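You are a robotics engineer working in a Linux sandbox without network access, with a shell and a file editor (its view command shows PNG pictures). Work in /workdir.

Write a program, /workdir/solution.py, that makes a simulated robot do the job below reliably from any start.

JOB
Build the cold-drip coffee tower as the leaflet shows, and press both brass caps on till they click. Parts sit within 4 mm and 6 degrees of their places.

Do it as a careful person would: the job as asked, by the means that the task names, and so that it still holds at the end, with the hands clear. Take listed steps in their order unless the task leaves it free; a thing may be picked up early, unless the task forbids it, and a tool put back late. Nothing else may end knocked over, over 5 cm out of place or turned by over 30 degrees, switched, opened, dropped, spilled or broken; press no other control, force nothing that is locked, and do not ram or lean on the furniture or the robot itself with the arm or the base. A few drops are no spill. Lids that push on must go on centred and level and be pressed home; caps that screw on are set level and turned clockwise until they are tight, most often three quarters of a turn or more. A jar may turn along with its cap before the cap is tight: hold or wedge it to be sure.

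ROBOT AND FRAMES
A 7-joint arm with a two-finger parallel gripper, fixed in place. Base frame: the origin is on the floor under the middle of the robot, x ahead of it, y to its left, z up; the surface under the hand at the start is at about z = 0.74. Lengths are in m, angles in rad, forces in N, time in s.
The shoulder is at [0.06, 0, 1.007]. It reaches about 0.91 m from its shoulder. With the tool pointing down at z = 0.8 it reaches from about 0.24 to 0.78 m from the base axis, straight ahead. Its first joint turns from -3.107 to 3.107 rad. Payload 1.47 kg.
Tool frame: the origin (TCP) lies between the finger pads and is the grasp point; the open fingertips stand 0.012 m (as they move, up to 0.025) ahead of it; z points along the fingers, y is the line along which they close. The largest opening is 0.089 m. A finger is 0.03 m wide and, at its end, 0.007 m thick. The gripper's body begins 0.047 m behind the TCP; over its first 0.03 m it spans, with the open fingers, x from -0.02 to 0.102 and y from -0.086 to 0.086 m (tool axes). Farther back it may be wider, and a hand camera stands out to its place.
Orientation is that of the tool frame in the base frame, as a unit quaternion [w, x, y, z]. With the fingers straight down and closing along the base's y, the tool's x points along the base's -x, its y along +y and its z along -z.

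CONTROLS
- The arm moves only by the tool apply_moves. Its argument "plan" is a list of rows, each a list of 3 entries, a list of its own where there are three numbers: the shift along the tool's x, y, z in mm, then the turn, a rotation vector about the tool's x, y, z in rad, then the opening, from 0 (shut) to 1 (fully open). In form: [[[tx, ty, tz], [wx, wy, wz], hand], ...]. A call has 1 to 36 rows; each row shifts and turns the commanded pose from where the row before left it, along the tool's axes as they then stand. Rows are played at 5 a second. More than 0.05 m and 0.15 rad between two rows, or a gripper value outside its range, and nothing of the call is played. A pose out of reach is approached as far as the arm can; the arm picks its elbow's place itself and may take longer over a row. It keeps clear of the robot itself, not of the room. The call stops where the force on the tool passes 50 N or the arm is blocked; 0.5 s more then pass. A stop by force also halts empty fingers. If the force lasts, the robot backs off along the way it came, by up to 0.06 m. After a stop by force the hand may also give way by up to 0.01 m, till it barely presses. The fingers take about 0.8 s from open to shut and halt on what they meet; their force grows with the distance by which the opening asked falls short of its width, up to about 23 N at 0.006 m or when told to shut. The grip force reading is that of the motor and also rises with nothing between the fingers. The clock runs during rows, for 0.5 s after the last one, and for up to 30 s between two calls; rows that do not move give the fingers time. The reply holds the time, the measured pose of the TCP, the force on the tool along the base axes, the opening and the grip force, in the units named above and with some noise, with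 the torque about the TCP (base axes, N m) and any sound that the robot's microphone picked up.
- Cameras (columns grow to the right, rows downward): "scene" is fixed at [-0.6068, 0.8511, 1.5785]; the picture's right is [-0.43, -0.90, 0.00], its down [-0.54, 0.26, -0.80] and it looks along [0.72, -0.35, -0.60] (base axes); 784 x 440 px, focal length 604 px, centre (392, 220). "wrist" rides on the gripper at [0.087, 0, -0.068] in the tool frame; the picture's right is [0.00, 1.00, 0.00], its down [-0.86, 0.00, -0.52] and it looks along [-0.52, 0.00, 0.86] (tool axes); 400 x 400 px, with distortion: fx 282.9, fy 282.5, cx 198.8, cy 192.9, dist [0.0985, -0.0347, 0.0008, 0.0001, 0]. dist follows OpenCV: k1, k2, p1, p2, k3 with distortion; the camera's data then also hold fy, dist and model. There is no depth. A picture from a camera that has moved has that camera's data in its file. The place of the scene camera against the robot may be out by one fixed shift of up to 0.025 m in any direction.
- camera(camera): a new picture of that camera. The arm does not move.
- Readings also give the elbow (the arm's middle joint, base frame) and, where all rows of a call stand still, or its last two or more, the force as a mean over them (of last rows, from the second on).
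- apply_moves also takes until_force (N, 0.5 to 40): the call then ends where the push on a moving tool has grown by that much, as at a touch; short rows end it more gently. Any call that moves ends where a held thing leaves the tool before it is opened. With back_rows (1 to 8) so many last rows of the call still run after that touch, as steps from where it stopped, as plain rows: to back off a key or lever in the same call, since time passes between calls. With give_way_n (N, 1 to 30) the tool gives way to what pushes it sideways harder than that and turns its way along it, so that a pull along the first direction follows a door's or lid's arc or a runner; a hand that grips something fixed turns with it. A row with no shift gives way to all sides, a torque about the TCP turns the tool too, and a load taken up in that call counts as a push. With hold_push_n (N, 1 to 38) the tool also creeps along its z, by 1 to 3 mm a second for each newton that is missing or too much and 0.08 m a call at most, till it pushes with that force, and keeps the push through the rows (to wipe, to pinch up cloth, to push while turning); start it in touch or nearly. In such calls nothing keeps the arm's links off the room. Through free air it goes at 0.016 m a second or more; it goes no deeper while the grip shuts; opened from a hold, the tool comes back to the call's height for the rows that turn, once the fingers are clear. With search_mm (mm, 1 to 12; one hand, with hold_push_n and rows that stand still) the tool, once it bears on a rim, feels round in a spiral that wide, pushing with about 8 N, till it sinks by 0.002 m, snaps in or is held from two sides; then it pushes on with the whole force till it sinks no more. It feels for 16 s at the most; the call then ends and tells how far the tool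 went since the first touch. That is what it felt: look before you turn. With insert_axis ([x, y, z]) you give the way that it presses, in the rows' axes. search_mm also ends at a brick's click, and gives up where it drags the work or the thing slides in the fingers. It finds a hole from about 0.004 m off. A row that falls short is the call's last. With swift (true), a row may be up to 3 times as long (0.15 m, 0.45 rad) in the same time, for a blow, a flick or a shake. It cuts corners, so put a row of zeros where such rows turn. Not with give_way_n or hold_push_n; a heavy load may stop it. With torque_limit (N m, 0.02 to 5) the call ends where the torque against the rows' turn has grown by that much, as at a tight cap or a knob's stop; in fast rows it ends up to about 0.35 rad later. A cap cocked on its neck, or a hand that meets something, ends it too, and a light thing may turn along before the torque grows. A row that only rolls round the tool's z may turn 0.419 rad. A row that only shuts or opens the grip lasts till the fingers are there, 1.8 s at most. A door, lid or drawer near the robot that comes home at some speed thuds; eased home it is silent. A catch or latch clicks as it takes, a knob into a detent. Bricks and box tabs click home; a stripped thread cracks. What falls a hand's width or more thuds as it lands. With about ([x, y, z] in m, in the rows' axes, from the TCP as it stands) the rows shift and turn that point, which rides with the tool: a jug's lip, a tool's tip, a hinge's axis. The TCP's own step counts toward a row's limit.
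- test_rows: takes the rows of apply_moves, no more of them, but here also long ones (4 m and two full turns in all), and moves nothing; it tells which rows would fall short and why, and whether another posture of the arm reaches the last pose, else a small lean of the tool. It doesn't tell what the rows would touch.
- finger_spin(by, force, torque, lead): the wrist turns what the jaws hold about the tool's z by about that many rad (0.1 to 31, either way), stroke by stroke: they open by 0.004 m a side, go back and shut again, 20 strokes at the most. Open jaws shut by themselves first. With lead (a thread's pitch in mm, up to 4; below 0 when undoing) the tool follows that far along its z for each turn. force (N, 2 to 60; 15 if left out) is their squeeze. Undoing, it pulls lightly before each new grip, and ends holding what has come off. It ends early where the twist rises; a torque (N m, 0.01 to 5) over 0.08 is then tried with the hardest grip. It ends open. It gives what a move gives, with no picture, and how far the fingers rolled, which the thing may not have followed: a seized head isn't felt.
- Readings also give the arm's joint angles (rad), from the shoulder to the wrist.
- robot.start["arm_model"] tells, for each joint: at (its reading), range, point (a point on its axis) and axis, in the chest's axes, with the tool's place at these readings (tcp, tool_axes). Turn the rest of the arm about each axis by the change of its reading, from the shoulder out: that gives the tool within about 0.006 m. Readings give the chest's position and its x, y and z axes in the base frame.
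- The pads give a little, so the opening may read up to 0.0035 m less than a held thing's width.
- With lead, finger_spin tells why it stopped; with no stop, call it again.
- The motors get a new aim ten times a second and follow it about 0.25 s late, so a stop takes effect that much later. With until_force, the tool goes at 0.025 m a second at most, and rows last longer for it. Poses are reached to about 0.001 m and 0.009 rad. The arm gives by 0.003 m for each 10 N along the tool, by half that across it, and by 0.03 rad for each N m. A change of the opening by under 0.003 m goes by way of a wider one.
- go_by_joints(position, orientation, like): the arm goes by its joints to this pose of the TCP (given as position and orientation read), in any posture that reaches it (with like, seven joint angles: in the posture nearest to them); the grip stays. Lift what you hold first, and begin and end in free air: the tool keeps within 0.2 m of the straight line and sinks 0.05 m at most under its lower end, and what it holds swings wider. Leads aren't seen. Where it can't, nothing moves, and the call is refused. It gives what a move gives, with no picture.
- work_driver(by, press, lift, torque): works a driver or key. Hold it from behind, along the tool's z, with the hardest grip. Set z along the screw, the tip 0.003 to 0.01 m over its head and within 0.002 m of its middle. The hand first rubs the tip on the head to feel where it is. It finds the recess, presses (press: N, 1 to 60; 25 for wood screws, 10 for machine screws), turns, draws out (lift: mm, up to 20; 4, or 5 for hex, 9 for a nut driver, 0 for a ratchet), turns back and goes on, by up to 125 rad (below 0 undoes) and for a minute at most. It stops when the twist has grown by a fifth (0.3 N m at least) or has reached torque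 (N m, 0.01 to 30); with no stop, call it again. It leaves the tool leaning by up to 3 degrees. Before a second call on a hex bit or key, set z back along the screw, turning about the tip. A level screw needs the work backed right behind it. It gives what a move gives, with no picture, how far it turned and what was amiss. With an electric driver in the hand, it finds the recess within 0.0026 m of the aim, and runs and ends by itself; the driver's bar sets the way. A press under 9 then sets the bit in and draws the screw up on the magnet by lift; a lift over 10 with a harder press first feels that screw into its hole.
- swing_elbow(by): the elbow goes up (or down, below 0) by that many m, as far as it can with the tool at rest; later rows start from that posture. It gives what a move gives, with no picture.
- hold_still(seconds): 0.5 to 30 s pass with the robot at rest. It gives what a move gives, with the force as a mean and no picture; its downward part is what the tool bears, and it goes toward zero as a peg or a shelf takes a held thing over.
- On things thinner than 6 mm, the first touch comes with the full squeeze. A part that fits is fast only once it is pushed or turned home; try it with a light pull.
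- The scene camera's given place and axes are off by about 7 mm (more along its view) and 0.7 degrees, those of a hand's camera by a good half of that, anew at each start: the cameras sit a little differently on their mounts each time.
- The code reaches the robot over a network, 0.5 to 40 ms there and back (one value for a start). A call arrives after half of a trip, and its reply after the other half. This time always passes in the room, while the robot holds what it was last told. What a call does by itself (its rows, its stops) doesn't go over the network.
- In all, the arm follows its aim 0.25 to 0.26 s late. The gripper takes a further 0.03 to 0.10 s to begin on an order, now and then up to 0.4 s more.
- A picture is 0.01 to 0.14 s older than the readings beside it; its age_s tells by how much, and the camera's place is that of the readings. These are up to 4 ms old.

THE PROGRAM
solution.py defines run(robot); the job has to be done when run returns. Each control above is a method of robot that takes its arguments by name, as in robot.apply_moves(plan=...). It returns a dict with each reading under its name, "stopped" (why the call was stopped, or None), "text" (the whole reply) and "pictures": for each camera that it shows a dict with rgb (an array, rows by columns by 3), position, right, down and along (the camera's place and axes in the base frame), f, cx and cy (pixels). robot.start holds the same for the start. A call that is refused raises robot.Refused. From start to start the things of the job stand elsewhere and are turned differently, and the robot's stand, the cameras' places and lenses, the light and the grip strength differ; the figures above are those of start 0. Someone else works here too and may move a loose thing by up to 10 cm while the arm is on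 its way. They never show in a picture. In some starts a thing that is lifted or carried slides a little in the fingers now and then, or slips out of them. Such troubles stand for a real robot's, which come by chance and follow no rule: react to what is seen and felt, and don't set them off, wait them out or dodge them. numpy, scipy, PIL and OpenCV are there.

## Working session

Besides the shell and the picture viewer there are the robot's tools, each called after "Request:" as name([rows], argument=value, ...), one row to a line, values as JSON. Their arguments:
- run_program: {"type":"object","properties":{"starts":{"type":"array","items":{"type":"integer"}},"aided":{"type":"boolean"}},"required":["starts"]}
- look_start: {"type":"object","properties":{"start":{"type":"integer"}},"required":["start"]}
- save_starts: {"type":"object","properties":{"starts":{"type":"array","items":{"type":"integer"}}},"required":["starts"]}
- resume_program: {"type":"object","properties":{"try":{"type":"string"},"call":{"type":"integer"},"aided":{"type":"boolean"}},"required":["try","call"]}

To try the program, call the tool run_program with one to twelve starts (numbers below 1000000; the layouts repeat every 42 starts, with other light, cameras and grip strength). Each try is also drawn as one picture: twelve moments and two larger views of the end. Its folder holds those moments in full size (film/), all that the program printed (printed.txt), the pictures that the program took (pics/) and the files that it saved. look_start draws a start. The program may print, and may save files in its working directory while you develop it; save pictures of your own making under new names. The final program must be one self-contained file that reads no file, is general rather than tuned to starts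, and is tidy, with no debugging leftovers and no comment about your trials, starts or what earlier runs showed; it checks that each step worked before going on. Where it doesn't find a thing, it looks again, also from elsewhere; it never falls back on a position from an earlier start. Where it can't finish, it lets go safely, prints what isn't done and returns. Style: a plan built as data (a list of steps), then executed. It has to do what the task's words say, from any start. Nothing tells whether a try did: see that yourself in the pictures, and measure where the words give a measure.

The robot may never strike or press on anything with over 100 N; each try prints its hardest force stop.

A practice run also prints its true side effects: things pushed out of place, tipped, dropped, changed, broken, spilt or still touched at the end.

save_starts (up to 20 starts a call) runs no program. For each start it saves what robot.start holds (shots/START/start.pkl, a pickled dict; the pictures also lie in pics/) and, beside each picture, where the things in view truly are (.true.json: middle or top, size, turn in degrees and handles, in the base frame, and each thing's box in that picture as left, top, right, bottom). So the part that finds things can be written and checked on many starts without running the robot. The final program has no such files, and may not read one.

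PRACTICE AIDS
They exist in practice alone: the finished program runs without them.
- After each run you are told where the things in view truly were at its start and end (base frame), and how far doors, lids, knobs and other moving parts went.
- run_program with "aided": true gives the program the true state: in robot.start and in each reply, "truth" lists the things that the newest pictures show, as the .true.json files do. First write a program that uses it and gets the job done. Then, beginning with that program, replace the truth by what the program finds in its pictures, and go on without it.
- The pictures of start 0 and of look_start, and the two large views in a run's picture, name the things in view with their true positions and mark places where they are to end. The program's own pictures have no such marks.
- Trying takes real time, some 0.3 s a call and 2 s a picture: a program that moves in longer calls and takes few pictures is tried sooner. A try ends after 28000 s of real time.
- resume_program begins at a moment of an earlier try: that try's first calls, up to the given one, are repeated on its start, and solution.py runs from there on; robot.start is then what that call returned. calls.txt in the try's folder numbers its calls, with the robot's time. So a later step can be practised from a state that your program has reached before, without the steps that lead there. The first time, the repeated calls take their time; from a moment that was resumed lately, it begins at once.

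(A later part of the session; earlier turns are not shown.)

```bash
cd /workdir && sed -n 1,160p src/b_vision.py
```

```text
# ---------------------------------------------------------------- seeing

OPEN = 0.089
FOUND = 0.38  # share of an outline that must meet edges for the thing to count as seen
GONE = 0.2    # with less than this share it is not there


def tip_depth(opening):
    """How far the fingertips stand ahead of the TCP; they swing on 55 mm links."""
    return np.sqrt(0.055 ** 2 - (opening / 2 - 0.009) ** 2) - 0.030


class Mount:
    """The wrist camera's pose in the tool frame, and its true focal length over the given one."""

    def __init__(self):
        axes = np.array([[0, 1, 0], [-0.856, 0, -0.517], [-0.517, 0, 0.856]])
        self.pose = Pose(np.array([0.0866, 0, -0.0682]), unit(axes).T)
        self.zoom = 1.0


class View:
    """A wrist picture, with the tool's pose and opening when it was taken."""

    def __init__(self, picture, tool, opening, mount):
        self.tool, self.opening, self.mount = tool, opening, mount
        self.given_focal = picture["f"], picture.get("fy", picture["f"])
        self.centre = float(picture["cx"]), float(picture["cy"])
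        self.dist = [float(k) for k in picture.get("dist", [0] * 5)]
        self.image = cv2.GaussianBlur(picture["rgb"].astype(np.float32), (0, 0), 0.6)
        self.image *= 160 / max(np.percentile(self.image, 85), 40)
        self.aim()

    @cached_property
    def vivid(self):
        """The picture with stronger colours, for things that lie in their own shadow."""
        cast = unit(np.median(self.image, (0, 1)))
        return 3.5 * self.image - 2.5 * (self.image @ cast)[..., None] * cast

    def aim(self):
        """Places the camera by its mount and maps the edges that the fingers leave free."""
        self.camera = self.tool @ self.mount.pose
        self.focal = [float(focal * self.mount.zoom) for focal in self.given_focal]
        dx, dy = (cv2.Sobel(self.image, -1, *order, scale=1 / 8) for order in ((1, 0), (0, 1)))
        xx, xy, yy = (cv2.GaussianBlur(square.sum(2), (0, 0), 0.7) for square in (dx * dx, dx * dy, dy * dy))
        strength = xx + yy + 20
        self.field = np.dstack([(yy - xx) / strength, -2 * xy / strength, np.ones_like(xx)])
        self.free = np.pad(np.ones_like(xx[3:-3, 3:-3], np.uint8), 3)
        section = ((0, 0), (0.008, 0), (0, 0.06), (0.03, 0.06))
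        finger = np.array([[x, self.opening / 2 + out, tip_depth(self.opening) - back]
                           for x in (-0.016, 0.016) for out, back in section])
        self.blank(self.tool.outward(finger * [1, side, 1]) for side in (-1, 1))

    def distort(self, x, y):
        k1, k2, p1, p2, k3 = self.dist
        r2 = np.minimum(x * x + y * y, 1.5)
        gain = 1 + r2 * (k1 + r2 * (k2 + r2 * k3)) + 2 * (p1 * y + p2 * x)
        return np.stack([(x * gain + p2 * r2) * self.focal[0] + self.centre[0],
                         (y * gain + p1 * r2) * self.focal[1] + self.centre[1]], -1)

    def project(self, points):
        local = self.camera.inward(points)
        flat = np.clip(local[..., :2] / np.maximum(local[..., 2:], 1e-3), -5, 5)
        return self.distort(flat[..., 0], flat[..., 1])

    def shows(self, points):
        return sample(self.free, self.project(points)[None], cv2.INTER_NEAREST)[0] > 0

    def blank(self, solids):
        """Leaves out the parts of the picture that convex solids cover; each is given by points."""
        free = np.ones_like(self.free)
        for points in solids:
            if (self.camera.inward(points)[:, 2] > 0).all():
                cv2.fillConvexPoly(free, cv2.convexHull(self.project(points).round().astype(np.int32)), 0)
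        self.keep(cv2.erode(free, np.ones((5, 5))))

    def keep(self, mask):
        self.free = self.free & mask
        self.field = self.field * self.free[..., None]

    def without(self, things):
        view = copy.copy(self)
        view.blank(thing.pose.outward(thing.shape.hull) for thing in things if thing.shape.height)
        return view

    def since(self, earlier):
        """This view without what an earlier one from the same place shows too."""
        pixels = np.dstack(np.indices(self.free.shape)[::-1])
        rays = np.dstack([(pixels - self.centre) / self.focal, np.ones(self.free.shape)]) @ self.camera.R.T
        points = self.camera.p + rays * (TABLE - self.camera.p[2]) / np.minimum(rays[..., 2:], -0.1)
        old_pixels = np.clip(pixels + earlier.project(points) - self.project(points), 0, pixels[-1, -1])
        new, old = (np.log(cv2.GaussianBlur(image, (0, 0), 1.5) + 20)
                    for image in (self.image, sample(earlier.image, old_pixels)))
        old += np.median(new - old, (0, 1))
        change = np.maximum(new - cv2.dilate(old, np.ones((5, 5))), cv2.erode(old, np.ones((5, 5))) - new)
        changed = cv2.erode(np.uint8(change.max(2) > 0.035) & self.free, np.ones((3, 3)))
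        view = copy.copy(self)
        view.keep(cv2.dilate(changed, np.ones((21, 21))))
        return view


def sample(image, pixels, how=cv2.INTER_LINEAR):
    return cv2.remap(image, np.asarray(pixels, np.float32), None, how)


def unhidden(view, points, others):
    seen = view.shows(points)
    for other in others:
        if seen.any() and not other.shape.bore:
            seen &= ~other.shape.hides(other.pose.inward(points), other.pose.inward(view.camera.p))
    return seen


class Edges(NamedTuple):
    points: np.ndarray  # the outline's points in sight
    slopes: np.ndarray  # how many pixels each moves across the outline per metre of shift
    gaps: np.ndarray    # pixels from each to the picture's edge; nan where there is none


def match_edges(view, thing, others, reach):
    """Looks for the picture's edge within reach pixels of each outline point."""
    shape, pose, eye = thing.shape, thing.pose, view.camera.p
    points, tangents = pose.outward(shape.outline[:, :3]), shape.outline[:, 3:6] @ pose.R.T
    points = points + shape.outline[:, 6:] * grazing(tangents, eye - points, shape.outline[:, 6:])
    seen = unhidden(view, points, [other for other in others if other is not thing])
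    if not shape.bore:
        seen &= ~shape.hides(pose.inward(points), pose.inward(eye))
    seen &= length(np.cross(tangents, unit(eye - points))) > 0.15
    if not seen.any():
        return Edges(np.zeros((0, 3)), np.zeros((0, 3)), np.zeros(0))
    points, tangents = points[seen], tangents[seen]
    pixels = view.project(points)
    rates = (view.project(points[:, None] + 1e-5 * np.eye(3)) - pixels[:, None]) / 1e-5
    along = unit(np.einsum("ni,nij->nj", tangents, rates))
    across = along[:, ::-1] * [-1, 1]
    offsets = np.arange(-reach - 1, reach + 1.1, 0.5)
    line = pixels[:, None] + across[:, None] * offsets[:, None]
    image = view.image if thing.is_upright else view.vivid
    before, on, after = (sample(image, line + k * along[:, None], cv2.INTER_CUBIC) for k in (-1, 0, 1))
    profile = (before + on + after) / 3
    contrast = length(profile[:, 2:] - profile[:, :-2])
    left, peak, right = contrast[:, :-2], contrast[:, 1:-1], contrast[:, 2:]
    askew = length(after - before)[:, 2:-2] / 2
    offsets = offsets[2:-2]
    is_edge = (peak >= left) & (peak > right) & (peak > 3.5) & (askew < 0.5 * peak)
    merit = is_edge * np.sqrt(peak) * np.exp(-0.5 * (offsets / (0.6 * reach)) ** 2)
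    best = np.arange(len(points)), merit.argmax(1)
    bend = np.minimum(left[best] - 2 * peak[best] + right[best], -1e-6)
    gaps = offsets[best[1]] + 0.25 * (left[best] - right[best]) / bend
    return Edges(points, np.einsum("nij,nj->ni", rates, across), np.where(is_edge[best], gaps, np.nan))


def grazing(axes, to_eye, bulge):
    """From a drum's axis toward the line where the sight grazes it, per unit of bulge."""
    aside = np.cross(axes, to_eye)
    near = np.clip(bulge / (length(aside)[:, None] + 1e-9), -1, 1)
    return unit(aside) * np.sqrt(1 - near ** 2) + np.cross(unit(aside), axes) * near


def outline_match(views, group, others=()):
```

```bash
cd /workdir && cat src/e_bench.py
```

```text
# ---------------------------------------------------------------- what is where

DETOUR = 2.5  # the cost of having to take a part once more


class Bench:
    """What is known of the things: the tower so far, the loose parts and the fixtures."""

    def __init__(self, base):
        self.base = base
        self.fitted = {}  # by the step that fitted them
        self.loose, self.fixtures = [], []
        self.mat_tint = None
        self.ground = None  # points of the table that lie within the kit
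        self.snags = []  # tool poses at which a grip has failed
        self.first_views, self.first_parts = [], []  # the kit as it was at the start
        self.axes = {}  # which way each kind of part pointed when it was last let go

    @property
    def tower(self):
        return [self.base, *self.fitted.values()]

    @property
    def things(self):
        return self.tower + self.loose + self.fixtures

    def room(self, without=None):
        return Room([thing for thing in self.things if thing is not without], self.snags)

    def missing(self):
        names = [thing.name for thing in self.things]
        return [name for name in PARTS if names.count(name) < SHAPES[name].count]

    def drawn_place(self, step):
        """Where the leaflet has the step's part."""
        return self.base.pose @ Pose(np.array([step.side * PIN, 0, step.height * MM]), np.eye(3))

    def seat(self, step):
        """Where the step's part goes, given how the parts under it have come to sit."""
        place = self.drawn_place(step)
        offsets = {done.side: self.drawn_place(done).inward(thing.pose.outward(UP * thing.shape.height)) * [1, 1, 0]
                   for done, thing in self.fitted.items() if done.part == step.on and step.side in (0, done.side)}
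        if not offsets:
            return place
        skew = (offsets[1][1] - offsets[-1][1]) / (2 * PIN) if len(offsets) == 2 else 0
        return place @ Pose(np.mean(list(offsets.values()), 0), turn(z=skew))

    def leads(self, views, clues, centre, radius):
        """Where the missing parts may be around centre, the likeliest first; toppled ones are sought in the clues."""
        centre, found, leads = np.r_[centre[:2], TABLE], [], []
        floors = [(centre, radius)]
        for plate in self.tower:
            if plate.shape.boxes and distance_to(plate, centre) < radius:
                middle, top = plate.pose.p if radius > 0.1 else centre, plate.pose.p[2] + plate.shape.boxes[0][3] * MM
                floors += [(np.r_[middle[:2], height], min(radius, 0.12)) for height in (top, top - 12 * MM)]
        clues = [clue.without(self.loose + [part for part in self.tower if part.shape.is_round]) for clue in clues]
        for name in self.missing():
            found += find_upright(views, name, centre, radius, self.mat_tint, self.things)
            if SHAPES[name].is_round:
                found += map(self.weigh, find_fallen(views, clues, name, floors, self.mat_tint, self.things))
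        for thing in sorted(found, key=lambda thing: -thing.score):
            taken = any(overlap(thing, other) for other in self.tower + self.loose + leads)
            if thing.score > GONE / 2 and not taken and not self.is_stranger(thing):
                leads.append(thing)
        return leads

    def weigh(self, thing):
        """Scores a find lower if it floats, is sunk into something, or has turned end for end."""
        points = thing.pose.outward(thing.shape.hull)
        gap = min(points[:, 2].min() - TABLE, *(distance_to(other, points).min() for other in self.things))
        thing.score *= np.interp(gap / MM, (-9, -3.5, 1.5, 5), (0, 1, 1, 0.75))
        thing.score *= np.interp(thing.pose.R[:, 2] @ self.axes.get(thing.name, UP), (-0.9, -0.5), (0.8, 1))
        return thing

    def is_at_home(self, thing):
        return any(first.name == thing.name and length(thing.middle - first.middle) < 6 * MM
                   for first in self.first_parts)

    def is_stranger(self, thing):
        """Whether a find is something else that has been there from the start."""
        return not self.is_at_home(thing) and outline_match(self.first_views, [thing])[0] > 0.6 * thing.score

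    def changes(self, views):
        return [view.since(min(self.first_views, key=lambda first: length(first.camera.p - view.camera.p)))
                for view in views]

    def search(self, views, clues, centre, radius):
        """Counts the missing parts that show well as found."""
        for thing in self.leads(views, clues, centre, radius):
            if thing.score > FOUND and thing.name in self.missing():
                self.loose.append(thing)

    def find_on_seat(self, views, step, least_score):
        """Counts the step's part as fitted if it shows on its seat; else tells how it may be stuck there."""
        part = Thing(step.part, self.seat(step))
        home = find_nearby(views, part, disc(0, 3 * MM, MM), [np.eye(3)], self.things, (1, 1, 0.05, 0, 0, 1))
        shifts = np.vstack([disc(UP * height * MM, 0.012, 0.002) for height in np.arange(0, step.travel + 6, 2)])
        tilts = [np.eye(3), *(turn(*axis) for angle in (0.1, 0.2, 0.35) for axis in circle(angle, 0, 8))]
        stuck = find_nearby(views, part, shifts, tilts, self.things)
        if home.score > max(least_score, 0.75 * stuck.score) and length(home.pose.p - part.pose.p) < 4.5 * MM:
            self.fitted[step] = home
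        return rate(views, stuck, self.mat_tint, self.things)

    def is_gone(self, views, thing):
        score, in_sight = outline_match(views, [thing], self.things)
        return in_sight > 0.5 and score < GONE

    def forget_moved(self, views):
        """Forgets the loose parts that the views show to have gone, and tells which."""
        gone = [thing for thing in self.loose if self.is_gone(views, thing)]
        self.loose = [thing for thing in self.loose if thing not in gone]
        return gone

    def move_tower(self, pose):
        before = self.base.pose
        for thing in self.tower:
            thing.pose = nudged(thing.pose, np.r_[pose.p - before.p, 0, 0, pose.yaw - before.yaw], before.p, np.eye(3))

    def follow_tower(self, views):
        """Fits the tower to the views; tells whether it is where it was taken to be."""
        before = self.base.pose
        fit(views, self.tower, (1, 1, 0, 0, 0, 0.5), self.things)
        self.base.score, in_sight = outline_match(views, self.tower, self.things)
        if self.base.score < FOUND:
            self.move_tower(before)
        return self.base.score >= FOUND or in_sight < 0.25

    def refind_tower(self, views):
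        """Finds the tower after a shift, and forgets its newest parts if they have come off."""
        before = self.base.pose
        outline = np.vstack([thing.outline_in(before) for thing in self.tower])
        outline = thinned(outline[unhidden(views[-1], before.outward(outline[:, :3]), self.tower)], 80)
        options = []
        for pose in [before, *best_poses(views, outline, disc(before.p, 0.13, 3 * MM),
                                         [turn(z=angle) @ before.R for angle in np.radians(np.arange(-88, 91, 2))], 4)]:
            self.move_tower(pose)
            self.follow_tower(views)
            options.append((-self.base.score, self.base.pose))
        cost, pose = min(options, key=COST)
        self.move_tower(pose if -cost > FOUND else before)
        while -cost > FOUND and self.fitted and self.is_gone(views, self.tower[-1]):
            self.fitted.popitem()

    def room_at(self, step, without=None):
        """The room as it will be when the step's turn has come."""
        earlier = [done for done in PLAN[:PLAN.index(step)] if done.action == "fit"]
        used = {done.part for done in earlier} - {step.part}
        tower = [Thing(done.part, self.drawn_place(done)) for done in earlier]
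        loose = [thing for thing in self.loose if thing.name not in used and thing is not without]
        return Room([self.base, *tower, *loose, *self.fixtures])

    def free_spots(self, part, footprint):
        """Places on the table for a part, the roomiest first."""
        others = [thing for thing in self.things if thing is not part]
        from_tower = distance_to(self.base, self.ground)
        out = length(self.ground[:, :2] - SHOULDER[:2])
        spots = []
        for spin in spins(np.pi if part.shape.is_round else np.pi / 12, np.pi):
            points = self.ground[:, None] + footprint @ spin.T
            gaps = np.min([distance_to(other, points).min(1) for other in others], 0)
            merit = np.minimum(gaps, 0.05) + 0.3 * np.minimum(from_tower, 0.12) - 2 * (out - 0.45) ** 2 / 3
            spots += [(-merit[i], Pose(self.ground[i], spin)) for i in np.flatnonzero(gaps > 0.008)]
        return [pose for _, pose in sorted(spots, key=COST)[:150]]

    def parking(self, part, grip):
        """The cost and the tool's pose for setting a part down: upright, or else on its side."""
        best = self.parking_at(part, grip, 0)
        if best[0] > DETOUR and abs(lean_of(grip.tool)) > 0.7:
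            cost, tool = self.parking_at(part, grip, np.pi / 2)
            best = min(best, (cost + DETOUR, tool), key=COST)
        return best

    def parking_at(self, part, grip, tilt):
        """Finds a spot where a part can be set down at this tilt, and is easy to take again."""
        step = next(step for step in PLAN if step.part == part.name)
        room, shape = self.room(part), SHAPES[part.name]
        in_spot = stance(shape, grip, tilt)
        if not -0.9 < lean_of(in_spot) < 1.5:
            return np.inf, None
        later, again, footprint = self.room_at(step, part), grips(shape)[0].tool, shape.hull
        if tilt:
            foot = -(in_spot @ grip.tool.inverse()).R[:, 2]
            later, again = room, Pose(UP * (shape.radius + 0.02), hand(np.arctan2(foot[1], foot[0]), 0.75))
            footprint = circle(np.hypot(shape.radius, shape.height / 2), 0, 24)
        best = np.inf, None
        for rank, spot in enumerate(self.free_spots(part, footprint)):
            likes = likenesses(shape, spot)
            now = room.costs([like @ in_spot for like in likes], grip.width + 8 * MM, headroom(shape))
            then = later.costs([like @ again for like in likes], grip.width + 12 * MM, 0.05)
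            costs = now + (then if tilt else then.min()) + 0.02 * rank
            best = min(best, (costs.min(), likes[costs.argmin()] @ in_spot), key=COST)
            if best[0] < 0.02 * rank + 0.6:
                break
        return best

    def turning(self, part):
        """The best way to take a toppled part so as to stand it up."""
        room, takes = self.room(part), {}
        for grip in cross_grips(part.shape):
            lean = round(lean_of(grip.tool), 2)
            if grip.cost < takes.setdefault(lean, Take(np.inf)).cost:
                takes[lean] = min(takes[lean], take_with(room, part, grip), key=COST)
        best = Take(np.inf)
        for take in sorted(takes.values(), key=COST):
            if take.cost + 0.6 < best.cost:
                best = min(best, take._replace(cost=take.cost + self.parking(part, take.grip)[0]), key=COST)
        return best

    def way_out(self, part):
        """The short shift that gives a part most room within reach; one on its side can only roll."""
        points, others = part.pose.outward(part.shape.hull), self.room(part).things
        aside = 0.025 * unit(np.cross(part.pose.R[:, 2], UP))
        ways = circle(0.025, 0, 12) if part.is_upright else (aside, -aside)
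        return max(ways, key=lambda way: min(distance_to(other, points + way).min() for other in others)
                   - max(0.65, length((part.middle + way - SHOULDER)[:2])))

    def mark_ground(self):
        border = ConvexHull([thing.pose.p[:2] + aside[:2] for thing in [self.base, *self.loose]
                             for aside in circle(0.02, 0, 6)]).equations
        points = disc(self.base.pose.p, 0.45, 0.015)
        self.ground = points[(np.c_[points[:, :2], np.ones(len(points))] @ border.T).max(1) < 0]

    def find_stands(self, views):
        for name, kept in (("rack", "shelf"), ("peg board", "dark post")):
            parts = [thing for thing in self.loose if kept in thing.name]
            stand = parts and find_stand(views, name, parts, self.things)
            if stand and stand.score > 0.5:
                self.fixtures.append(stand)
```

```bash
cd /workdir && cat src/f_build.py
```

```text
# ---------------------------------------------------------------- the work

# Looks at the kit: the spot seen (left of the base, beyond it), the hand's yaw and its lean.
SURVEY = ((0.2, 0.04, 0.4, 0.5), (0.25, -0.15, 1.3, 0.35), (0.2, -0.07, 2.6, 0.1), (0, -0.15, 0, 0.15),
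          (-0.16, 0.05, 0, 0.5), (-0.3, 0.02, -0.7, 0.45), (-0.26, -0.17, -1.6, 0.35), (-0.17, 0.02, -2.7, 0.1))
PATCHES = ((0, 0), (0, -0.2), (0.22, -0.15), (0.25, 0.08), (0, 0.16), (-0.25, 0.08), (-0.22, -0.15),
           (-0.42, -0.1), (0.42, -0.1))
NUDGES = np.vstack([np.zeros((2, 3)), circle(1.5 * MM, 0, 5)])  # off the aim, for a part that does not go in
AWKWARD = 3.5  # a grip's cost from which it pays to move the part first
TRIES = 14


class Builder:
    def __init__(self, robot):
        self.robot, self.arm = robot, Arm(robot)
        self.bench = None
        self.held = self.grip = None  # the part in the hand, and how it is held
        self.clicked = set()  # the sides on which a cap was heard to click

    @property
    def undone(self):
        fitted = self.bench.fitted if self.bench else {}
        return [step for step in PLAN if step._replace(action="fit") not in fitted
                or step.action == "press" and step.side not in self.clicked]

    # ---- getting about

    def travel(self, goal):
        """Goes to the goal over everything; an arm that has wound itself up is unwound on the way."""
        arm = self.arm
        if max(abs(arm.joints[2]), abs(arm.joints[4]) - max(0, abs(arm.polar[4]) - 0.3)) > 1.2:
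            self.go_over([arm.polar[0], 0.42, 1.2 if self.held else 1.14, 0, 0, 0])
            arm.untwist()
        self.go_over(drawn_in(to_polar(goal)))

    def go_over(self, polar):
        arm = self.arm
        load = self.grip.tool.inward(self.held.shape.hull) if self.held else ()
        opening = arm.opening if self.held else max(arm.jaws, arm.opening)
        tools = self.bench.room(self.held).route(arm.polar, np.array(polar), opening, load)
        if not arm.follow(tools + tools[-1:]):
            raise Trouble(f"the arm was stopped on its way: {arm.stopped}")

    def rise(self, by):
        self.arm.line(from_polar(drawn_in(to_polar(self.arm.aim.raised(by)))), step=0.01)

    def look_from_above(self, spot, axes, height):
        sight = axes @ [-0.4, 0, 0.92]
        place = spot - axes @ self.arm.mount.pose.p
        polar = to_polar(Pose(place + sight * (height - place[2]) / sight[2], axes))
        polar[1] = max(polar[1], 0.3)
        if self.bench:
            self.travel(from_polar(polar))
        else:
            tools = sweep(self.arm.polar, drawn_in(polar))
            self.arm.follow(tools + tools[-1:] * 2)
        return self.arm.look()

    def look_round(self):
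        base = self.bench.base.pose.p
        axes = turn(z=bearing(base))
        height = max(1.08, self.bench.tower[-1].middle[2] + 0.12)
        looks = SURVEY if self.arm.polar[3] > -0.3 else SURVEY[::-1]
        return [self.look_from_above(base + axes @ [out, left, 0], axes @ hand(yaw, lean), height)
                for left, out, yaw, lean in looks]

    def look_about(self, spot):
        spot = np.r_[spot[:2], TABLE]
        side = np.copysign(1.4, self.arm.polar[3])
        by_tower = length(spot[:2] - self.bench.base.pose.p[:2]) < 0.3
        height = max([0.98] + [thing.middle[2] + 0.12 for thing in self.bench.tower if by_tower])
        return [self.look_from_above(spot, hand(bearing(spot) + yaw, lean), height)
                for yaw, lean in ((side, 0.05), (0, 0.35), (-side, 0.05))]

    # ---- finding things

    def find_base(self):
        scene = self.robot.start["pictures"]["scene"]
        eye, along = np.array(scene["position"]), np.array(scene["along"])
        ahead = bearing(eye + along * (0.8 - eye[2]) / along[2])
        for aside, out in itertools.product((0, 0.5, -0.5, 1, -1, 1.5, -1.5), (0.58, 0.42)):
            spot = from_polar([ahead + aside, out, TABLE, 0, 0, 0]).p
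            view = self.look_from_above(spot, hand(ahead + aside, 0.5), 1.17)
            base = find_upright([view], "base", spot, 0.32, None)[0]
            if base.score > FOUND:
                return base, view
        raise Trouble("the tower's base is nowhere in sight")

    def survey(self):
        base, overview = self.find_base()
        bench = self.bench = Bench(base)
        views = [overview, *self.look_round()]
        calibrate(views, [base], (16, 12, 8, 6, 4, 3, 2, 2))
        around = np.vstack([circle(radius, 0, 40) for radius in (0.115, 0.13, 0.145)])
        bench.mat_tint = log_tint(views, base.pose.outward(around))
        bench.search(views, (), base.pose.p, 0.45)
        bench.fixtures.append(find_leaflet(views, base.pose, bearing(base.pose.p)))
        for yaw in (-1.6, 0, 1.6):
            tool = Pose(base.pose.p + UP * 0.12, hand(bearing(base.pose.p) + yaw))
            if bench.room().costs([tool], OPEN, 0)[0] < 2:
                self.travel(tool)
                views.append(self.arm.look())
        calibrate(views, [base, *bench.loose], (6, 4, 3, 2, 1.5, 1.5), zoom_slack=0.01)
        if bench.missing():
            self.look_everywhere()
        bench.find_stands(views)
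        bench.mark_ground()
        bench.first_views, bench.first_parts = views[1:1 + len(SURVEY)], [replace(part) for part in bench.loose]

    def look_everywhere(self, wanted=PARTS):
        """Goes over the kit and its surroundings, patch by patch, till none of the wanted parts is missing."""
        bench = self.bench
        axes = turn(z=bearing(bench.base.pose.p))
        for left, out in PATCHES:
            if set(wanted) & set(bench.missing()):
                spot = bench.base.pose.p + axes @ [out, left, 0]
                views = self.look_about(spot)
                bench.forget_moved(views)
                clues = [view.without([bench.base, *bench.fixtures]) for view in views]
                self.follow_up(views, bench.leads(views, clues, spot, 0.2), FOUND)

    def follow_up(self, views, leads, least_score):
        """Takes a closer look at the best leads."""
        for lead in leads[:2 + len(self.bench.missing())]:
            if lead.score > least_score and lead.name in self.bench.missing():
                closer = self.look_about(lead.middle)
                self.bench.search(views + closer, closer, lead.middle, 0.04)

    def take_stock(self, spot):
        """Brings what is known up to date, starting from a spot where something has changed."""
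        bench = self.bench
        self.rise(max(0.0, 0.94 - self.arm.aim.p[2]))
        views = self.look_about(spot)
        if distance_to(bench.base, np.r_[spot[:2], TABLE]) < 0.04:
            bench.refind_tower(views)
            step = self.undone[0]
            if step.part in bench.missing():
                stuck = bench.find_on_seat(views, step, 1.2 * FOUND)
                if step not in bench.fitted and stuck.score > 1.2 * FOUND:
                    bench.loose.append(stuck)
        bench.forget_moved(views)
        bench.search(views, views, spot, 0.04)
        self.follow_up(views, bench.leads(views, (), spot, 0.25), FOUND)
        if bench.missing():
            views = self.look_round()
            bench.forget_moved(views)
            self.follow_up(views, bench.leads(views, bench.changes(views), bench.base.pose.p, 0.5), 0)

    # ---- handling parts

    def pick(self, take):
        """Looks at the part from close by, grips it and lifts it off its place."""
        arm, bench, part = self.arm, self.bench, take.part
        in_part = part.pose.inverse() @ take.tool
        arm.jaws = OPEN
        self.travel(take.tool.raised(headroom(part.shape)))
        views = [arm.look()]
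        for thing in bench.forget_moved(views):
            raise Trouble(f"the {thing.name} is not where it was")
        self.sight(views, part)
        arm.set_jaws(take.grip.opening)
        bench.snags.append(part.pose @ in_part)
        if not arm.line((part.pose @ in_part).raised(0.004), step=0.005, rest=1, until_force=4):
            raise Trouble(f"the fingers met something beside the {part.name}")
        self.sight([*views, arm.look()], part)
        tool = part.pose @ in_part
        if not arm.ease(tool, until_force=4) and arm.pose.p[2] > tool.p[2] + 2.5 * MM:
            raise Trouble(f"the fingers met something beside the {part.name}")
        arm.set_jaws(0)
        if abs(arm.opening - take.grip.width + MM) > 4 * MM:
            arm.set_jaws(take.grip.opening)
            raise Trouble(f"the fingers missed the {part.name}")
        tool, across = part.pose.inverse() @ arm.pose, in_part.R[:, 1]
        self.held, self.grip = part, take.grip._replace(tool=tool.shifted(across * (across @ (in_part.p - tool.p))))
        if not arm.line(arm.aim.raised(0.035), step=0.01) or not self.is_holding():
            raise Trouble(f"the {part.name} did not come up: {arm.stopped}")
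        bench.snags.clear()

    def sight(self, views, part):
        """Pins down a loose part's pose; the last view must show it."""
        pose, shape = part.pose, part.shape
        level = TABLE + shape.rest * MM
        if shape.is_round and pose.tilt < 0.12 and abs(pose.p[2] - level) < 3 * MM:
            foot = np.r_[part.middle[:2], np.clip(pose.p[2], level - MM, level)]
            part.pose = Pose(foot, turn(*-tipping(pose.R[:, 2])) @ pose.R)
        fit(views, [part], (3, 3, 0.03, 0.3, 0.3, 2), self.bench.things)
        if rate(views[-1:], part, None, self.bench.things).score < (FOUND if len(views) == 1 else GONE):
            self.bench.loose.remove(part)
            raise Trouble(f"the {part.name} is not where it was")

    def is_holding(self):
        return self.held and self.arm.opening > 0.5 * self.grip.width

    def follow_held(self, view):
        """Sees how the part has slid in the fingers."""
        part, things = self.held, self.bench.things
        across = view.tool.R[:, 1]
        ahead = unit(np.cross(across, UP))
        axes = np.c_[ahead, across, np.cross(ahead, across)]
        expected = view.tool @ self.grip.tool.inverse()
        pads = view.tool.outward(UP * (tip_depth(view.opening) - PAD * MM / 2))
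        options = []
        for down, tip in itertools.product(np.arange(-3, 16, 3) * MM, (0, -0.12, 0.12, -0.24, 0.24)):
            part.pose = nudged(expected, np.array([0, 0, -down, 0, tip, 0]), pads, axes)
            fit([view], [part], (0.08, 0.05, 3, 0.3, 2, 0.5), things, (3, 2, 1.5), axes, pads)
            options.append((0.15 * bool(tip) + 4 * abs(down) - outline_match([view], [part], things)[0], part.pose))
        _, part.pose = min(options, key=COST)
        if outline_match([view], [part], things)[0] < GONE:
            raise Trouble(f"the {part.name} is not to be made out in the fingers")
        self.grip = self.grip._replace(tool=part.pose.inverse() @ view.tool)

    def seating(self, step):
        """The tool's pose with the held part on its seat."""
        cost, tool = seating_tool(self.bench.room(self.held), step, self.bench.seat(step), self.grip)
        if cost == np.inf:
            raise Trouble(f"the {step.part} can't be seated as it is held")
        return tool

    def seat_held(self, step):
        """Lines the held part up over its seat and lowers it till it bears there."""
        arm, bench = self.arm, self.bench
        lift = (step.travel + 20) * MM
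        for nudge in NUDGES:
            tool = self.seating(step)
            in_seat = bench.seat(step).inverse() @ tool @ self.grip.tool.inverse()
            self.travel(tool.raised(lift))
            view = arm.look()
            self.follow_held(view)
            if not bench.follow_tower([view]) or bench.is_gone([view], bench.tower[-1]):
                raise Trouble("the tower is not as it was")
            tool = (bench.seat(step) @ in_seat @ self.grip.tool).shifted(nudge)
            arm.sounds.clear()
            if self.lower(tool, step.travel * MM):
                return
            arm.line(arm.aim.raised(max(0.0, tool.p[2] + lift - arm.aim.p[2])), step=0.005, until_force=10)
        raise Trouble(f"the {step.part} will not go onto its seat")

    def lower(self, tool, travel):
        """Tells whether the held part came to bear with the tool at this pose."""
        arm = self.arm
        heights = travel + 5 * MM, travel + 2 * MM, -10 * MM
        free = arm.line(tool.raised(travel + 8 * MM), step=0.005, until_force=5)
        free = free and all(arm.ease(tool.raised(height)) for height in heights)
        if self.is_holding() and 2 * MM < arm.pose.p[2] - tool.p[2] < travel - 2 * MM:
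            arm.line(Pose(np.r_[arm.pose.p[:2], tool.p[2] - 10 * MM], arm.aim.R), step=0.002, until_force=8)
        if not self.is_holding():
            raise Trouble(f"the {self.held.name} slipped out of the fingers")
        return not free and arm.pose.p[2] - tool.p[2] < 2.7 * MM

    def let_go(self):
        """Opens as far as there is room and rises clear; the part counts as missing till it is seen again."""
        arm, bench, part = self.arm, self.bench, self.held
        room, openings = bench.room(part), self.grip.width + np.array([12, 8, 5, 3.5]) * MM
        arm.set_jaws(next((wide for wide in openings if room.leeway([arm.pose], wide)[0] > 0.4), openings[-1]))
        bench.axes[part.name] = arm.pose.R @ self.grip.tool.R[2]
        bench.loose.remove(part)
        self.held = None
        self.rise(headroom(part.shape))
        arm.set_jaws(OPEN)

    def set_down(self):
        """Sets the held part on a free spot of the table, and tells where."""
        cost, tool = self.bench.parking(self.held, self.grip)
        if cost == np.inf:
            raise Trouble(f"there is no room to set the {self.held.name} down")
        spot = Thing(self.held.name, tool @ self.grip.tool.inverse()).middle
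        self.travel(tool.raised(0.03))
        self.arm.line(tool.raised(-0.012), step=0.003, until_force=3)
        self.let_go()
        return spot

    def move_aside(self, take):
        self.pick(take)
        self.take_stock(self.set_down())

    def point_at(self, part, spot):
        """Brings the shut fingertips over a spot on a part; returns the tool's pose in touch with it."""
        room, options = self.bench.room(part), []
        for lean in (0, 0.15, 0.3, 0.6):
            axes = hand(0, lean)
            in_spot = Pose(-axes @ [-0.012 * (lean > 0), 0, tip_depth(0)], axes)
            tools = [Pose(spot, spin) @ in_spot for spin in spins(np.pi / 18)]
            options += zip(room.costs(tools, 0, 0.02) + 5 * lean, tools)
        cost, tool = min(options, key=COST)
        if cost == np.inf:
            raise Trouble(f"the {part.name} can't be reached")
        self.arm.jaws = 0
        self.travel(tool.raised(0.02))
        return tool

    def feel_mouth(self, part):
        """Feels which way up a standing glass is that looks alike at both ends."""
        tool = self.point_at(part, part.top)
        is_open = self.arm.ease(tool.raised(-0.012), until_force=3)
        self.arm.line(tool.raised(0.03))
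        if is_open != part.is_upright:
            part.pose = part.pose @ Pose(UP * part.shape.height, DOWN)

    def draw_out(self, part):
        """Slides or rolls a hemmed-in part a little way into the open, with the fingertips on its top."""
        arm, way = self.arm, self.bench.way_out(part)
        tool = self.point_at(part, part.top - way * 0.2 * (not part.is_upright))
        arm.ease(tool.raised(-0.008), until_force=2)
        arm.line(arm.aim.shifted(way), step=0.003, hold_push_n=3)
        self.recover()

    def recover(self):
        """After a trouble: empties the hand and looks at how things stand."""
        arm = self.arm
        arm.settle()
        spot = arm.pose.p
        if self.held and not self.is_holding():
            self.bench.loose.remove(self.held)
            self.held = None
        self.rise(0.04)
        if self.held:
            self.take_stock(self.set_down())
        arm.jaws = OPEN
        self.take_stock(spot)

    # ---- the steps

    def fetch_early(self, step):
        """Brings parts forward that the growing tower would get in the way of."""
        bench = self.bench
        for later in self.undone:
            for part in [thing for thing in bench.loose if thing.name == later.part != step.part]:
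                then = best_take(bench.room_at(later, part), part).cost
                take = best_take(bench.room(part), part) if then > AWKWARD else Take(np.inf)
                if take.cost + AWKWARD < then and take.cost + bench.parking(part, take.grip.tool)[0] + 1 < then:
                    self.move_aside(take)

    def fit(self, step):
        bench = self.bench
        if step.part not in [thing.name for thing in bench.loose]:
            self.look_everywhere([step.part])
        for part in bench.loose:
            if part.name == "beaker" and abs(part.pose.R[2, 2]) > UPRIGHT and not bench.is_at_home(part):
                self.feel_mouth(part)
            if part.shape.is_round and not part.is_upright and (take := bench.turning(part)).cost < np.inf:
                return self.move_aside(take)
        self.fetch_early(step)
        parts = [thing for thing in bench.loose if thing.name == step.part]
        if not parts:
            raise Trouble(f"no {step.part} is in sight")
        take = min((best_take(bench.room(part), part, step, bench.seat(step)) for part in parts), key=COST)
        if take.cost == np.inf:
            take = min((best_take(bench.room(part), part) for part in parts), key=COST)
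        if take.cost == np.inf:
            return self.draw_out(parts[0])
        self.pick(take)
        self.seat_held(step)
        self.let_go()
        self.check_seat(step)
        if step.part == "brass cap":
            self.note_click(step)

    def check_seat(self, step):
        """Looks, from two sides if need be, whether the part has stayed on its seat."""
        arm, views = self.arm, []
        for yaw in (0, -np.copysign(1.2, arm.polar[3])):
            if yaw:
                self.travel(Pose(arm.aim.p + UP * 0.02, turn(z=yaw) @ arm.aim.R))
            views.append(arm.look())
            self.bench.find_on_seat(views, step, 0.8 * FOUND)
            if step in self.bench.fitted:
                return
        raise Trouble(f"the {step.part} is not on its seat")

    def note_click(self, step):
        if any(word in sound for sound in self.arm.sounds for word in ("snap", "click")):
            self.clicked.add(step.side)

    def press(self, step):
        """Presses a cap with the shut fingertips, a little harder each time, till it clicks."""
        arm, bench = self.arm, self.bench
        cap = bench.fitted[step._replace(action="fit")]
        tool = self.point_at(cap, cap.top)
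        arm.sounds.clear()
        for force in (8, 14, 22):
            if step.side not in self.clicked:
                arm.ease(tool.raised(-0.02), until_force=force)
                self.note_click(step)
        arm.line(tool.raised(0.03))
        if step.side not in self.clicked:
            raise Trouble("the cap did not click")

    def build(self):
        """Works through the plan; a step that fails is tried again after a fresh look."""
        tries, troubled = Counter(), False
        while self.undone and tries[step := self.undone[0]] < TRIES:
            tries[step] += 1
            try:
                if troubled:
                    self.recover()
                else:
                    getattr(self, step.action)(step)
                troubled = False
            except (Trouble, self.robot.Refused) as trouble:
                print(f"{step.action} {step.part}: {trouble}")
                troubled = True

    def stand_clear(self):
        if self.is_holding():
            self.set_down()
        self.held, self.arm.jaws = None, OPEN
        if self.bench:
            self.travel(from_polar([bearing(self.bench.base.pose.p), 0.33, 1.15, 0, 0, 0]))


def run(robot):
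    builder = Builder(robot)
    for stages in ((builder.survey, builder.build), (builder.stand_clear,)):
        try:
            for stage in stages:
                stage()
        except (Trouble, robot.Refused) as trouble:
            print(trouble)
    for step in builder.undone:
        print(f"not done: {step.action} {step.part}")
```

```bash
cd /workdir && cat dev/wrap.py; cat sumlog.sh; cat ed.py; cat dev/tsurvey.py; cat dev/ld.py; ls runs | tr '\n' ' '
```

```text
# ================= dev wrapper =================
import pickle as _pk, sys as _sys, time as _time, traceback as _tb
np.set_printoptions(suppress=True,linewidth=200,precision=1)
_NAME={'tower base':'base','coffee beaker':'beaker','brass dripper':'dripper'}
_DROP={}
class _D: dropped=set(); seen={}; truth=None; shots=[]; last=None; log=None; b=None; step=None; t=0
def _say(*a): print(f'{_D.t:6.1f}',*a,file=_D.log,flush=True)
def _who(n=2):
    f=_sys._getframe(n); out=[]
    while f and len(out)<3:
        if isinstance(f.f_locals.get('self'),Builder) and not f.f_code.co_name.startswith(('_','<')): out.append(f.f_code.co_name)
        f=f.f_back
    return '<'.join(out)
def _true(t):
    c=[x for x in _D.truth or [] if _NAME.get(x['name'],x['name'])==t.name]
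    if not c: return ''
    x=min(c,key=lambda x:length(t.middle-x['centre'])); return f"dT={(t.middle-x['centre'])*1000} tiltT={x['tilt']}"
def _desc(t): return f"{t.name} s={t.score:.2f} at {t.middle*1000} tilt {np.degrees(t.pose.tilt):.1f} {_true(t)}"
class _Proxy:
    def __init__(s,r): s.r=r; s.start=r.start; s.Refused=r.Refused; _D.truth=r.start.get('truth'); _D.last=r.start; s.n=0
    def __getattr__(s,name):
        def call(**kw):
            s.n+=1; drop=False
            if name=='apply_moves' and _DROP and _D.b.held and _who()=='go_over<travel<seat_held' and _D.step not in _D.dropped:
                _D.dropped.add(_D.step); rng=np.random.default_rng(int(_D.b.arm.pose.p[0]**2*1e9)); drop=rng.random()<_DROP.get(_D.b.held.name,0)
                if drop:
                    P=kw['plan']; k=int(rng.integers(0,max(1,min(12,len(P)-5)))); w=min(1,(_D.b.arm.opening+.008)/OPEN)
                    kw['plan']=P[:k]+[[a,b,w] for a,b,c in P[k:k+3]]+[[[0,0,0],[0,0,0],c] for c in (w,w,0,0)]; _say('INJECT',_D.b.held.name,k,len(P))
            try: r=getattr(s.r,name)(**kw)
            except s.Refused as e: _say('REFUSED',name,e); raise
            if drop: r=dict(r,stopped='the held thing left the tool')
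            _D.truth=r.get('truth',_D.truth)
            for x in r.get('truth',[]):
                old=_D.seen.setdefault(x['name'],[]); nm=_NAME.get(x['name'],x['name']); c=np.array(x['centre'])
                if all(length(o-c)>.004 for o in old):
                    if nm in SHAPES and len(old)>=SHAPES[nm].count and not (_D.b.held and _D.b.held.name==nm): _say(f'#{s.n} TRUTH MOVED',nm,'to',c*1000,'tilt',x['tilt'])
                    old.append(c)
            if name=='camera':
                b=_D.b; st=[(t.name,t.pose.p,t.pose.R,t is b.held) for t in b.bench.things] if b and b.bench else []
                _D.shots.append(dict(n=s.n,who=_who(),step=tuple(_D.step or ()),pictures=r['pictures'],truth=_D.truth,things=st,last={k:v for k,v in _D.last.items() if k not in('pictures','truth')},mount=(b.arm.mount.pose.p,b.arm.mount.pose.R,b.arm.mount.zoom)))
                _say(f'#{s.n} look',_who())
            elif 'position' in r:
                _D.last=r; _D.t=r['time']; _D.n=s.n
            return r
        return call
def _patch(cls,name,after):
    old=getattr(cls,name)
    def _new(self,*a,**k):
        out=old(self,*a,**k); after(self,out,*a,**k); return out
    setattr(cls,name,_new)
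def _after_follow(arm,out,tools,**k):
    L=_D.last; g=tools[-1]; extra=[l for l in L['text'].split('\n') if l.split(':')[0] not in L and l.strip() and not l.startswith(('joints allow','stopped'))]
    _say(f"#{_D.n} {_who(3)} n={len(tools)} p={arm.pose.p*1000} err={(arm.pose.p-g.p)*1000} {np.degrees(length(rotvec(g.R.T@arm.pose.R))):.1f}d F={arm.force} w={arm.opening*1000:.1f}/{arm.jaws*1000:.0f}",k or '',(arm.stopped or '').replace('the force on the tool changed by as much as was asked','TOUCH').split('; the commanded')[0],' '.join(extra)[:200],'HEARD '+str(L['heard']) if L.get('heard') else '')
_patch(Arm,'follow',_after_follow)
def _after_survey(b,out):
    m=b.arm.mount; _say('mount',(m.pose.p-Mount().pose.p)*1000,rotvec(m.pose.R@Mount().pose.R.T)*1000,f'{m.zoom:.4f}','missing',b.bench.missing(),'cpu',_time.process_time())
    for t in b.bench.things: _say('   ',_desc(t))
_patch(Builder,'survey',_after_survey)
_fit=fit
def fit(views,group,*a,**k):
    before=group[0].pose; mid=group[0].middle; out=_fit(views,group,*a,**k); f=_sys._getframe(1)
    if isinstance(f.f_locals.get('self'),(Builder,Bench)) and f.f_code.co_name!='follow_held':
        t=group[0]; sc=outline_match(views,group,_D.b.bench.things)
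        _say('    fit',f.f_code.co_name,t.name,'moved',(t.middle-mid)*1000,np.degrees(rotvec(t.pose.R@before.R.T)),f's={sc[0]:.2f}/{sc[1]:.2f} tilt {np.degrees(t.pose.tilt):.1f}',_true(t))
    return out
_fh=Builder.follow_held
def _follow_held(b,view):
    was=view.tool@b.grip.tool.inverse(); _fh(b,view); t=b.held
    _say('    HELD',t.name,'moved',(t.pose.p-was.p)@view.tool.R*1000,np.degrees(rotvec(t.pose.R@was.R.T))@view.tool.R,'s=%.2f/%.2f'%outline_match([view],[t],b.bench.things),f'tilt {np.degrees(t.pose.tilt):.1f}',_true(t))
Builder.follow_held=_follow_held
_patch(Builder,'lower',lambda b,o,tool,tr:_say('    LOWER',b.held.name,o,(b.arm.pose.p-tool.p)*1000))
_patch(Builder,'check_seat',lambda b,o,step:_say('    SEATED',_desc(b.bench.fitted[step]),'off',(b.bench.fitted[step].pose.p-b.bench.drawn_place(step).p)*1000))
_patch(Bench,'leads',lambda b,o,v,c,ce,r:_D.step and b.missing() and [_say(f'    LEAD r={r} c={len(c)}',_desc(t)) for t in o[:2]])
_patch(Builder,'feel_mouth',lambda b,o,t:_say('    FELT',_desc(t)))
_pick=Builder.pick
def _pick2(b,take):
    _say('    TAKE',take.part.name,f'cost {take.cost:.1f}/{take.grip.cost:.1f}',take.grip.tool.p*1000,np.degrees(tipping(-take.grip.tool.R[:,2])[:2]),f'lean {lean_of(take.tool):.2f}',f'w {take.grip.opening*1000:.0f} spare {spare_reach(take.tool)*1000:.0f} yaw {to_polar(take.tool)[3]:.1f}'); return _pick(b,take)
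Builder.pick=_pick2
def _step(name):
    old=getattr(Builder,name)
    def _new(self,step,*a,**k):
        _D.step=step; _say('==',*step[:3]); return old(self,step,*a,**k)
    setattr(Builder,name,_new)
_step('fit'); _step('press')
_patch(Builder,'__init__',lambda b,o,r:setattr(_D,'b',b))
_patch(Arm,'untwist',lambda a,o:_say('UNTWIST',a.joints*10,a.pose.p*1000,a.stopped))
_fn=find_nearby
def find_nearby(views,t,*a,**k):
    o=_fn(views,t,*a,**k); _say('    near',_desc(o),'off',(o.pose.p-t.pose.p)*1000); return o
_patch(Trouble,'__init__',lambda e,o,*a:_say('TROUBLE',*a))
_run=run
def run(robot):
    _D.log=open('log.txt','w')
    try: _run(_Proxy(robot))
    except Exception: _say(_tb.format_exc()); print(_tb.format_exc()[-600:])
    finally:
        _pk.dump(_D.shots,open('shots.pkl','wb')); print('t',_D.t,'pics',len(_D.shots),'cpu',round(_time.process_time()))
#!/bin/bash
# sumlog.sh NNN : troubles and oddities of a run batch
for d in runs/$1_start*; do echo "-- $d"; grep -h -E "TROUBLE|TRUTH MOVED|REFUSED|UNTWIST|Error|INJECT|FELT|LOWER.*False|draw_out.*hold" $d/log.txt | sed -E 's/ p=.*HEARD/ HEARD/; s/TRUTH MOVED/>/; s/TROUBLE/!/; s/the arm was stopped on its way: //' | grep -v "left the tool" | head -${2:-8} | cut -c1-150; done
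def sub(f,*pairs):
    f='/workdir/'+f; s=open(f).read()
    for o,n in zip(pairs[::2],pairs[1::2]):
        assert s.count(o)==1,(s.count(o),o); s=s.replace(o,n)
    open(f,'w').write(s)
def span(f,a,b,new):
    f='/workdir/'+f; s=open(f).read(); assert s.count(a)==1,(s.count(a),a); i=s.index(a); j=len(s) if b is None else s.index(b,i+len(a)); open(f,'w').write(s[:i]+new+s[j:])
exec(open('/workdir/dev/ld.py').read())
def survey_data(run):
    S=pickle.load(open(f'runs/{run}/shots.pkl','rb'))
    if 'who' not in S[0]: st=S.pop(); T=st['truth']
    else: S=[s for s in S if not s['step']][:9]; T=[t for s in S for t in s['truth'] or []]
    m=Mount(); return [view_of(s,m) for s in S],T,S
def show(t,T):
    d=min(((t.middle-x['centre'])*1000 for x in T if NAME.get(x['name'],x['name'])==t.name),key=length,default=np.ones(3)*99); return f"{t.score*100:.0f}{'' if length(d)<4 else '~' if length(d)<20 else 'X'}"
if __name__=='__main__':
  for run in sys.argv[1:]:
    V,T,S=survey_data(run); t0=time.time(); c=V[0].camera.p.copy(); c[2]=TABLE
    base=find_upright(V[:1],'base',c,.32,None)[0]; calibrate(V,[base],(16,12,8,6,4,3,2,2)); b=Bench(base)
    b.mat_tint=log_tint(V,base.pose.outward(np.vstack([circle(r,0,40) for r in (.115,.13,.145)])))
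    o=[]
    for n in PARTS:
        C=find_upright(V,n,base.pose.p,.45,b.mat_tint,[base]); o.append(''.join(w[:2] for w in n.split())+':'+','.join(show(t,T) for t in C[:1+SHAPES[n].count]))
    print(run[4:],' '.join(o),round(time.time()-t0))
import sys,pickle,time,glob,json,os
exec(''.join(open(f).read() for f in sorted(glob.glob('/workdir/src/*.py'))))
np.set_printoptions(suppress=True,linewidth=200,precision=2)
NAME={'tower base':'base','coffee beaker':'beaker','brass dripper':'dripper'}
def tool_of(r):
    w,x,y,z=r['orientation']; return Pose(np.array(r['position']),Rotation.from_quat([x,y,z,w]).as_matrix())
def load(run): return {s['n']:s for s in pickle.load(open(glob.glob(f'/workdir/runs/{run}/shots.pkl')[-1],'rb'))}
def mount_of(s):
    m=Mount(); m.pose=Pose(*s['mount'][:2]); m.zoom=s['mount'][2]; return m
def view_of(s,m=None): return View(s['pictures']['wrist'],tool_of(s['last']),s['last']['opening'],m or mount_of(s))
def things_of(s): return [Thing(n,Pose(p,R)) for n,p,R,h in s['things']]
def draw(s,things=None,scale=1,crop=None,m=None):
    v=view_of(s,m); im=cv2.resize(s['pictures']['wrist']['rgb'][...,::-1].copy(),None,fx=scale,fy=scale,interpolation=cv2.INTER_CUBIC)
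    for t in things or []:
        e=match_edges(v,t,things,1.5)
        for p,g in zip(v.project(e.points),e.gaps): cv2.circle(im,tuple(((p+.5)*scale-.5).round().astype(int).tolist()),1 if scale>2 else 0,(0,255,0) if abs(g)<.8 else (0,0,255),-1)
    if crop is not None:
        c,h=crop; c=(v.project(c)*scale).astype(int); h=int(h*scale); im=np.pad(im,((h,h),(h,h),(0,0))); c=np.clip(c,0,int(400*scale)); im=im[c[1]:c[1]+2*h,c[0]:c[0]+2*h].copy()
    cv2.putText(im,str(s['n']),(3,13),0,.45,(0,0,255),1); return im
def sheet(ims,cols,out='/workdir/v/a.png'):
    ims=list(ims)
    while len(ims)%cols: ims.append(ims[0]*0)
    cv2.imwrite(out,np.vstack([np.hstack(ims[k:k+cols]) for k in range(0,len(ims),cols)]))
002_start1 005_start0 006_start38 007_start38 008_start30 008_start40 008_start7 009_start1 009_start2 010_start1 011_start11 011_start12 011_start13 011_start22 011_start3 011_start6 012_start11 012_start13 012_start4 012_start6 013_start11 013_start14 013_start15 013_start4 013_start8 013_start9 014_start1 014_start11 014_start2 014_start3 015_start0 016_start1 016_start9 
```

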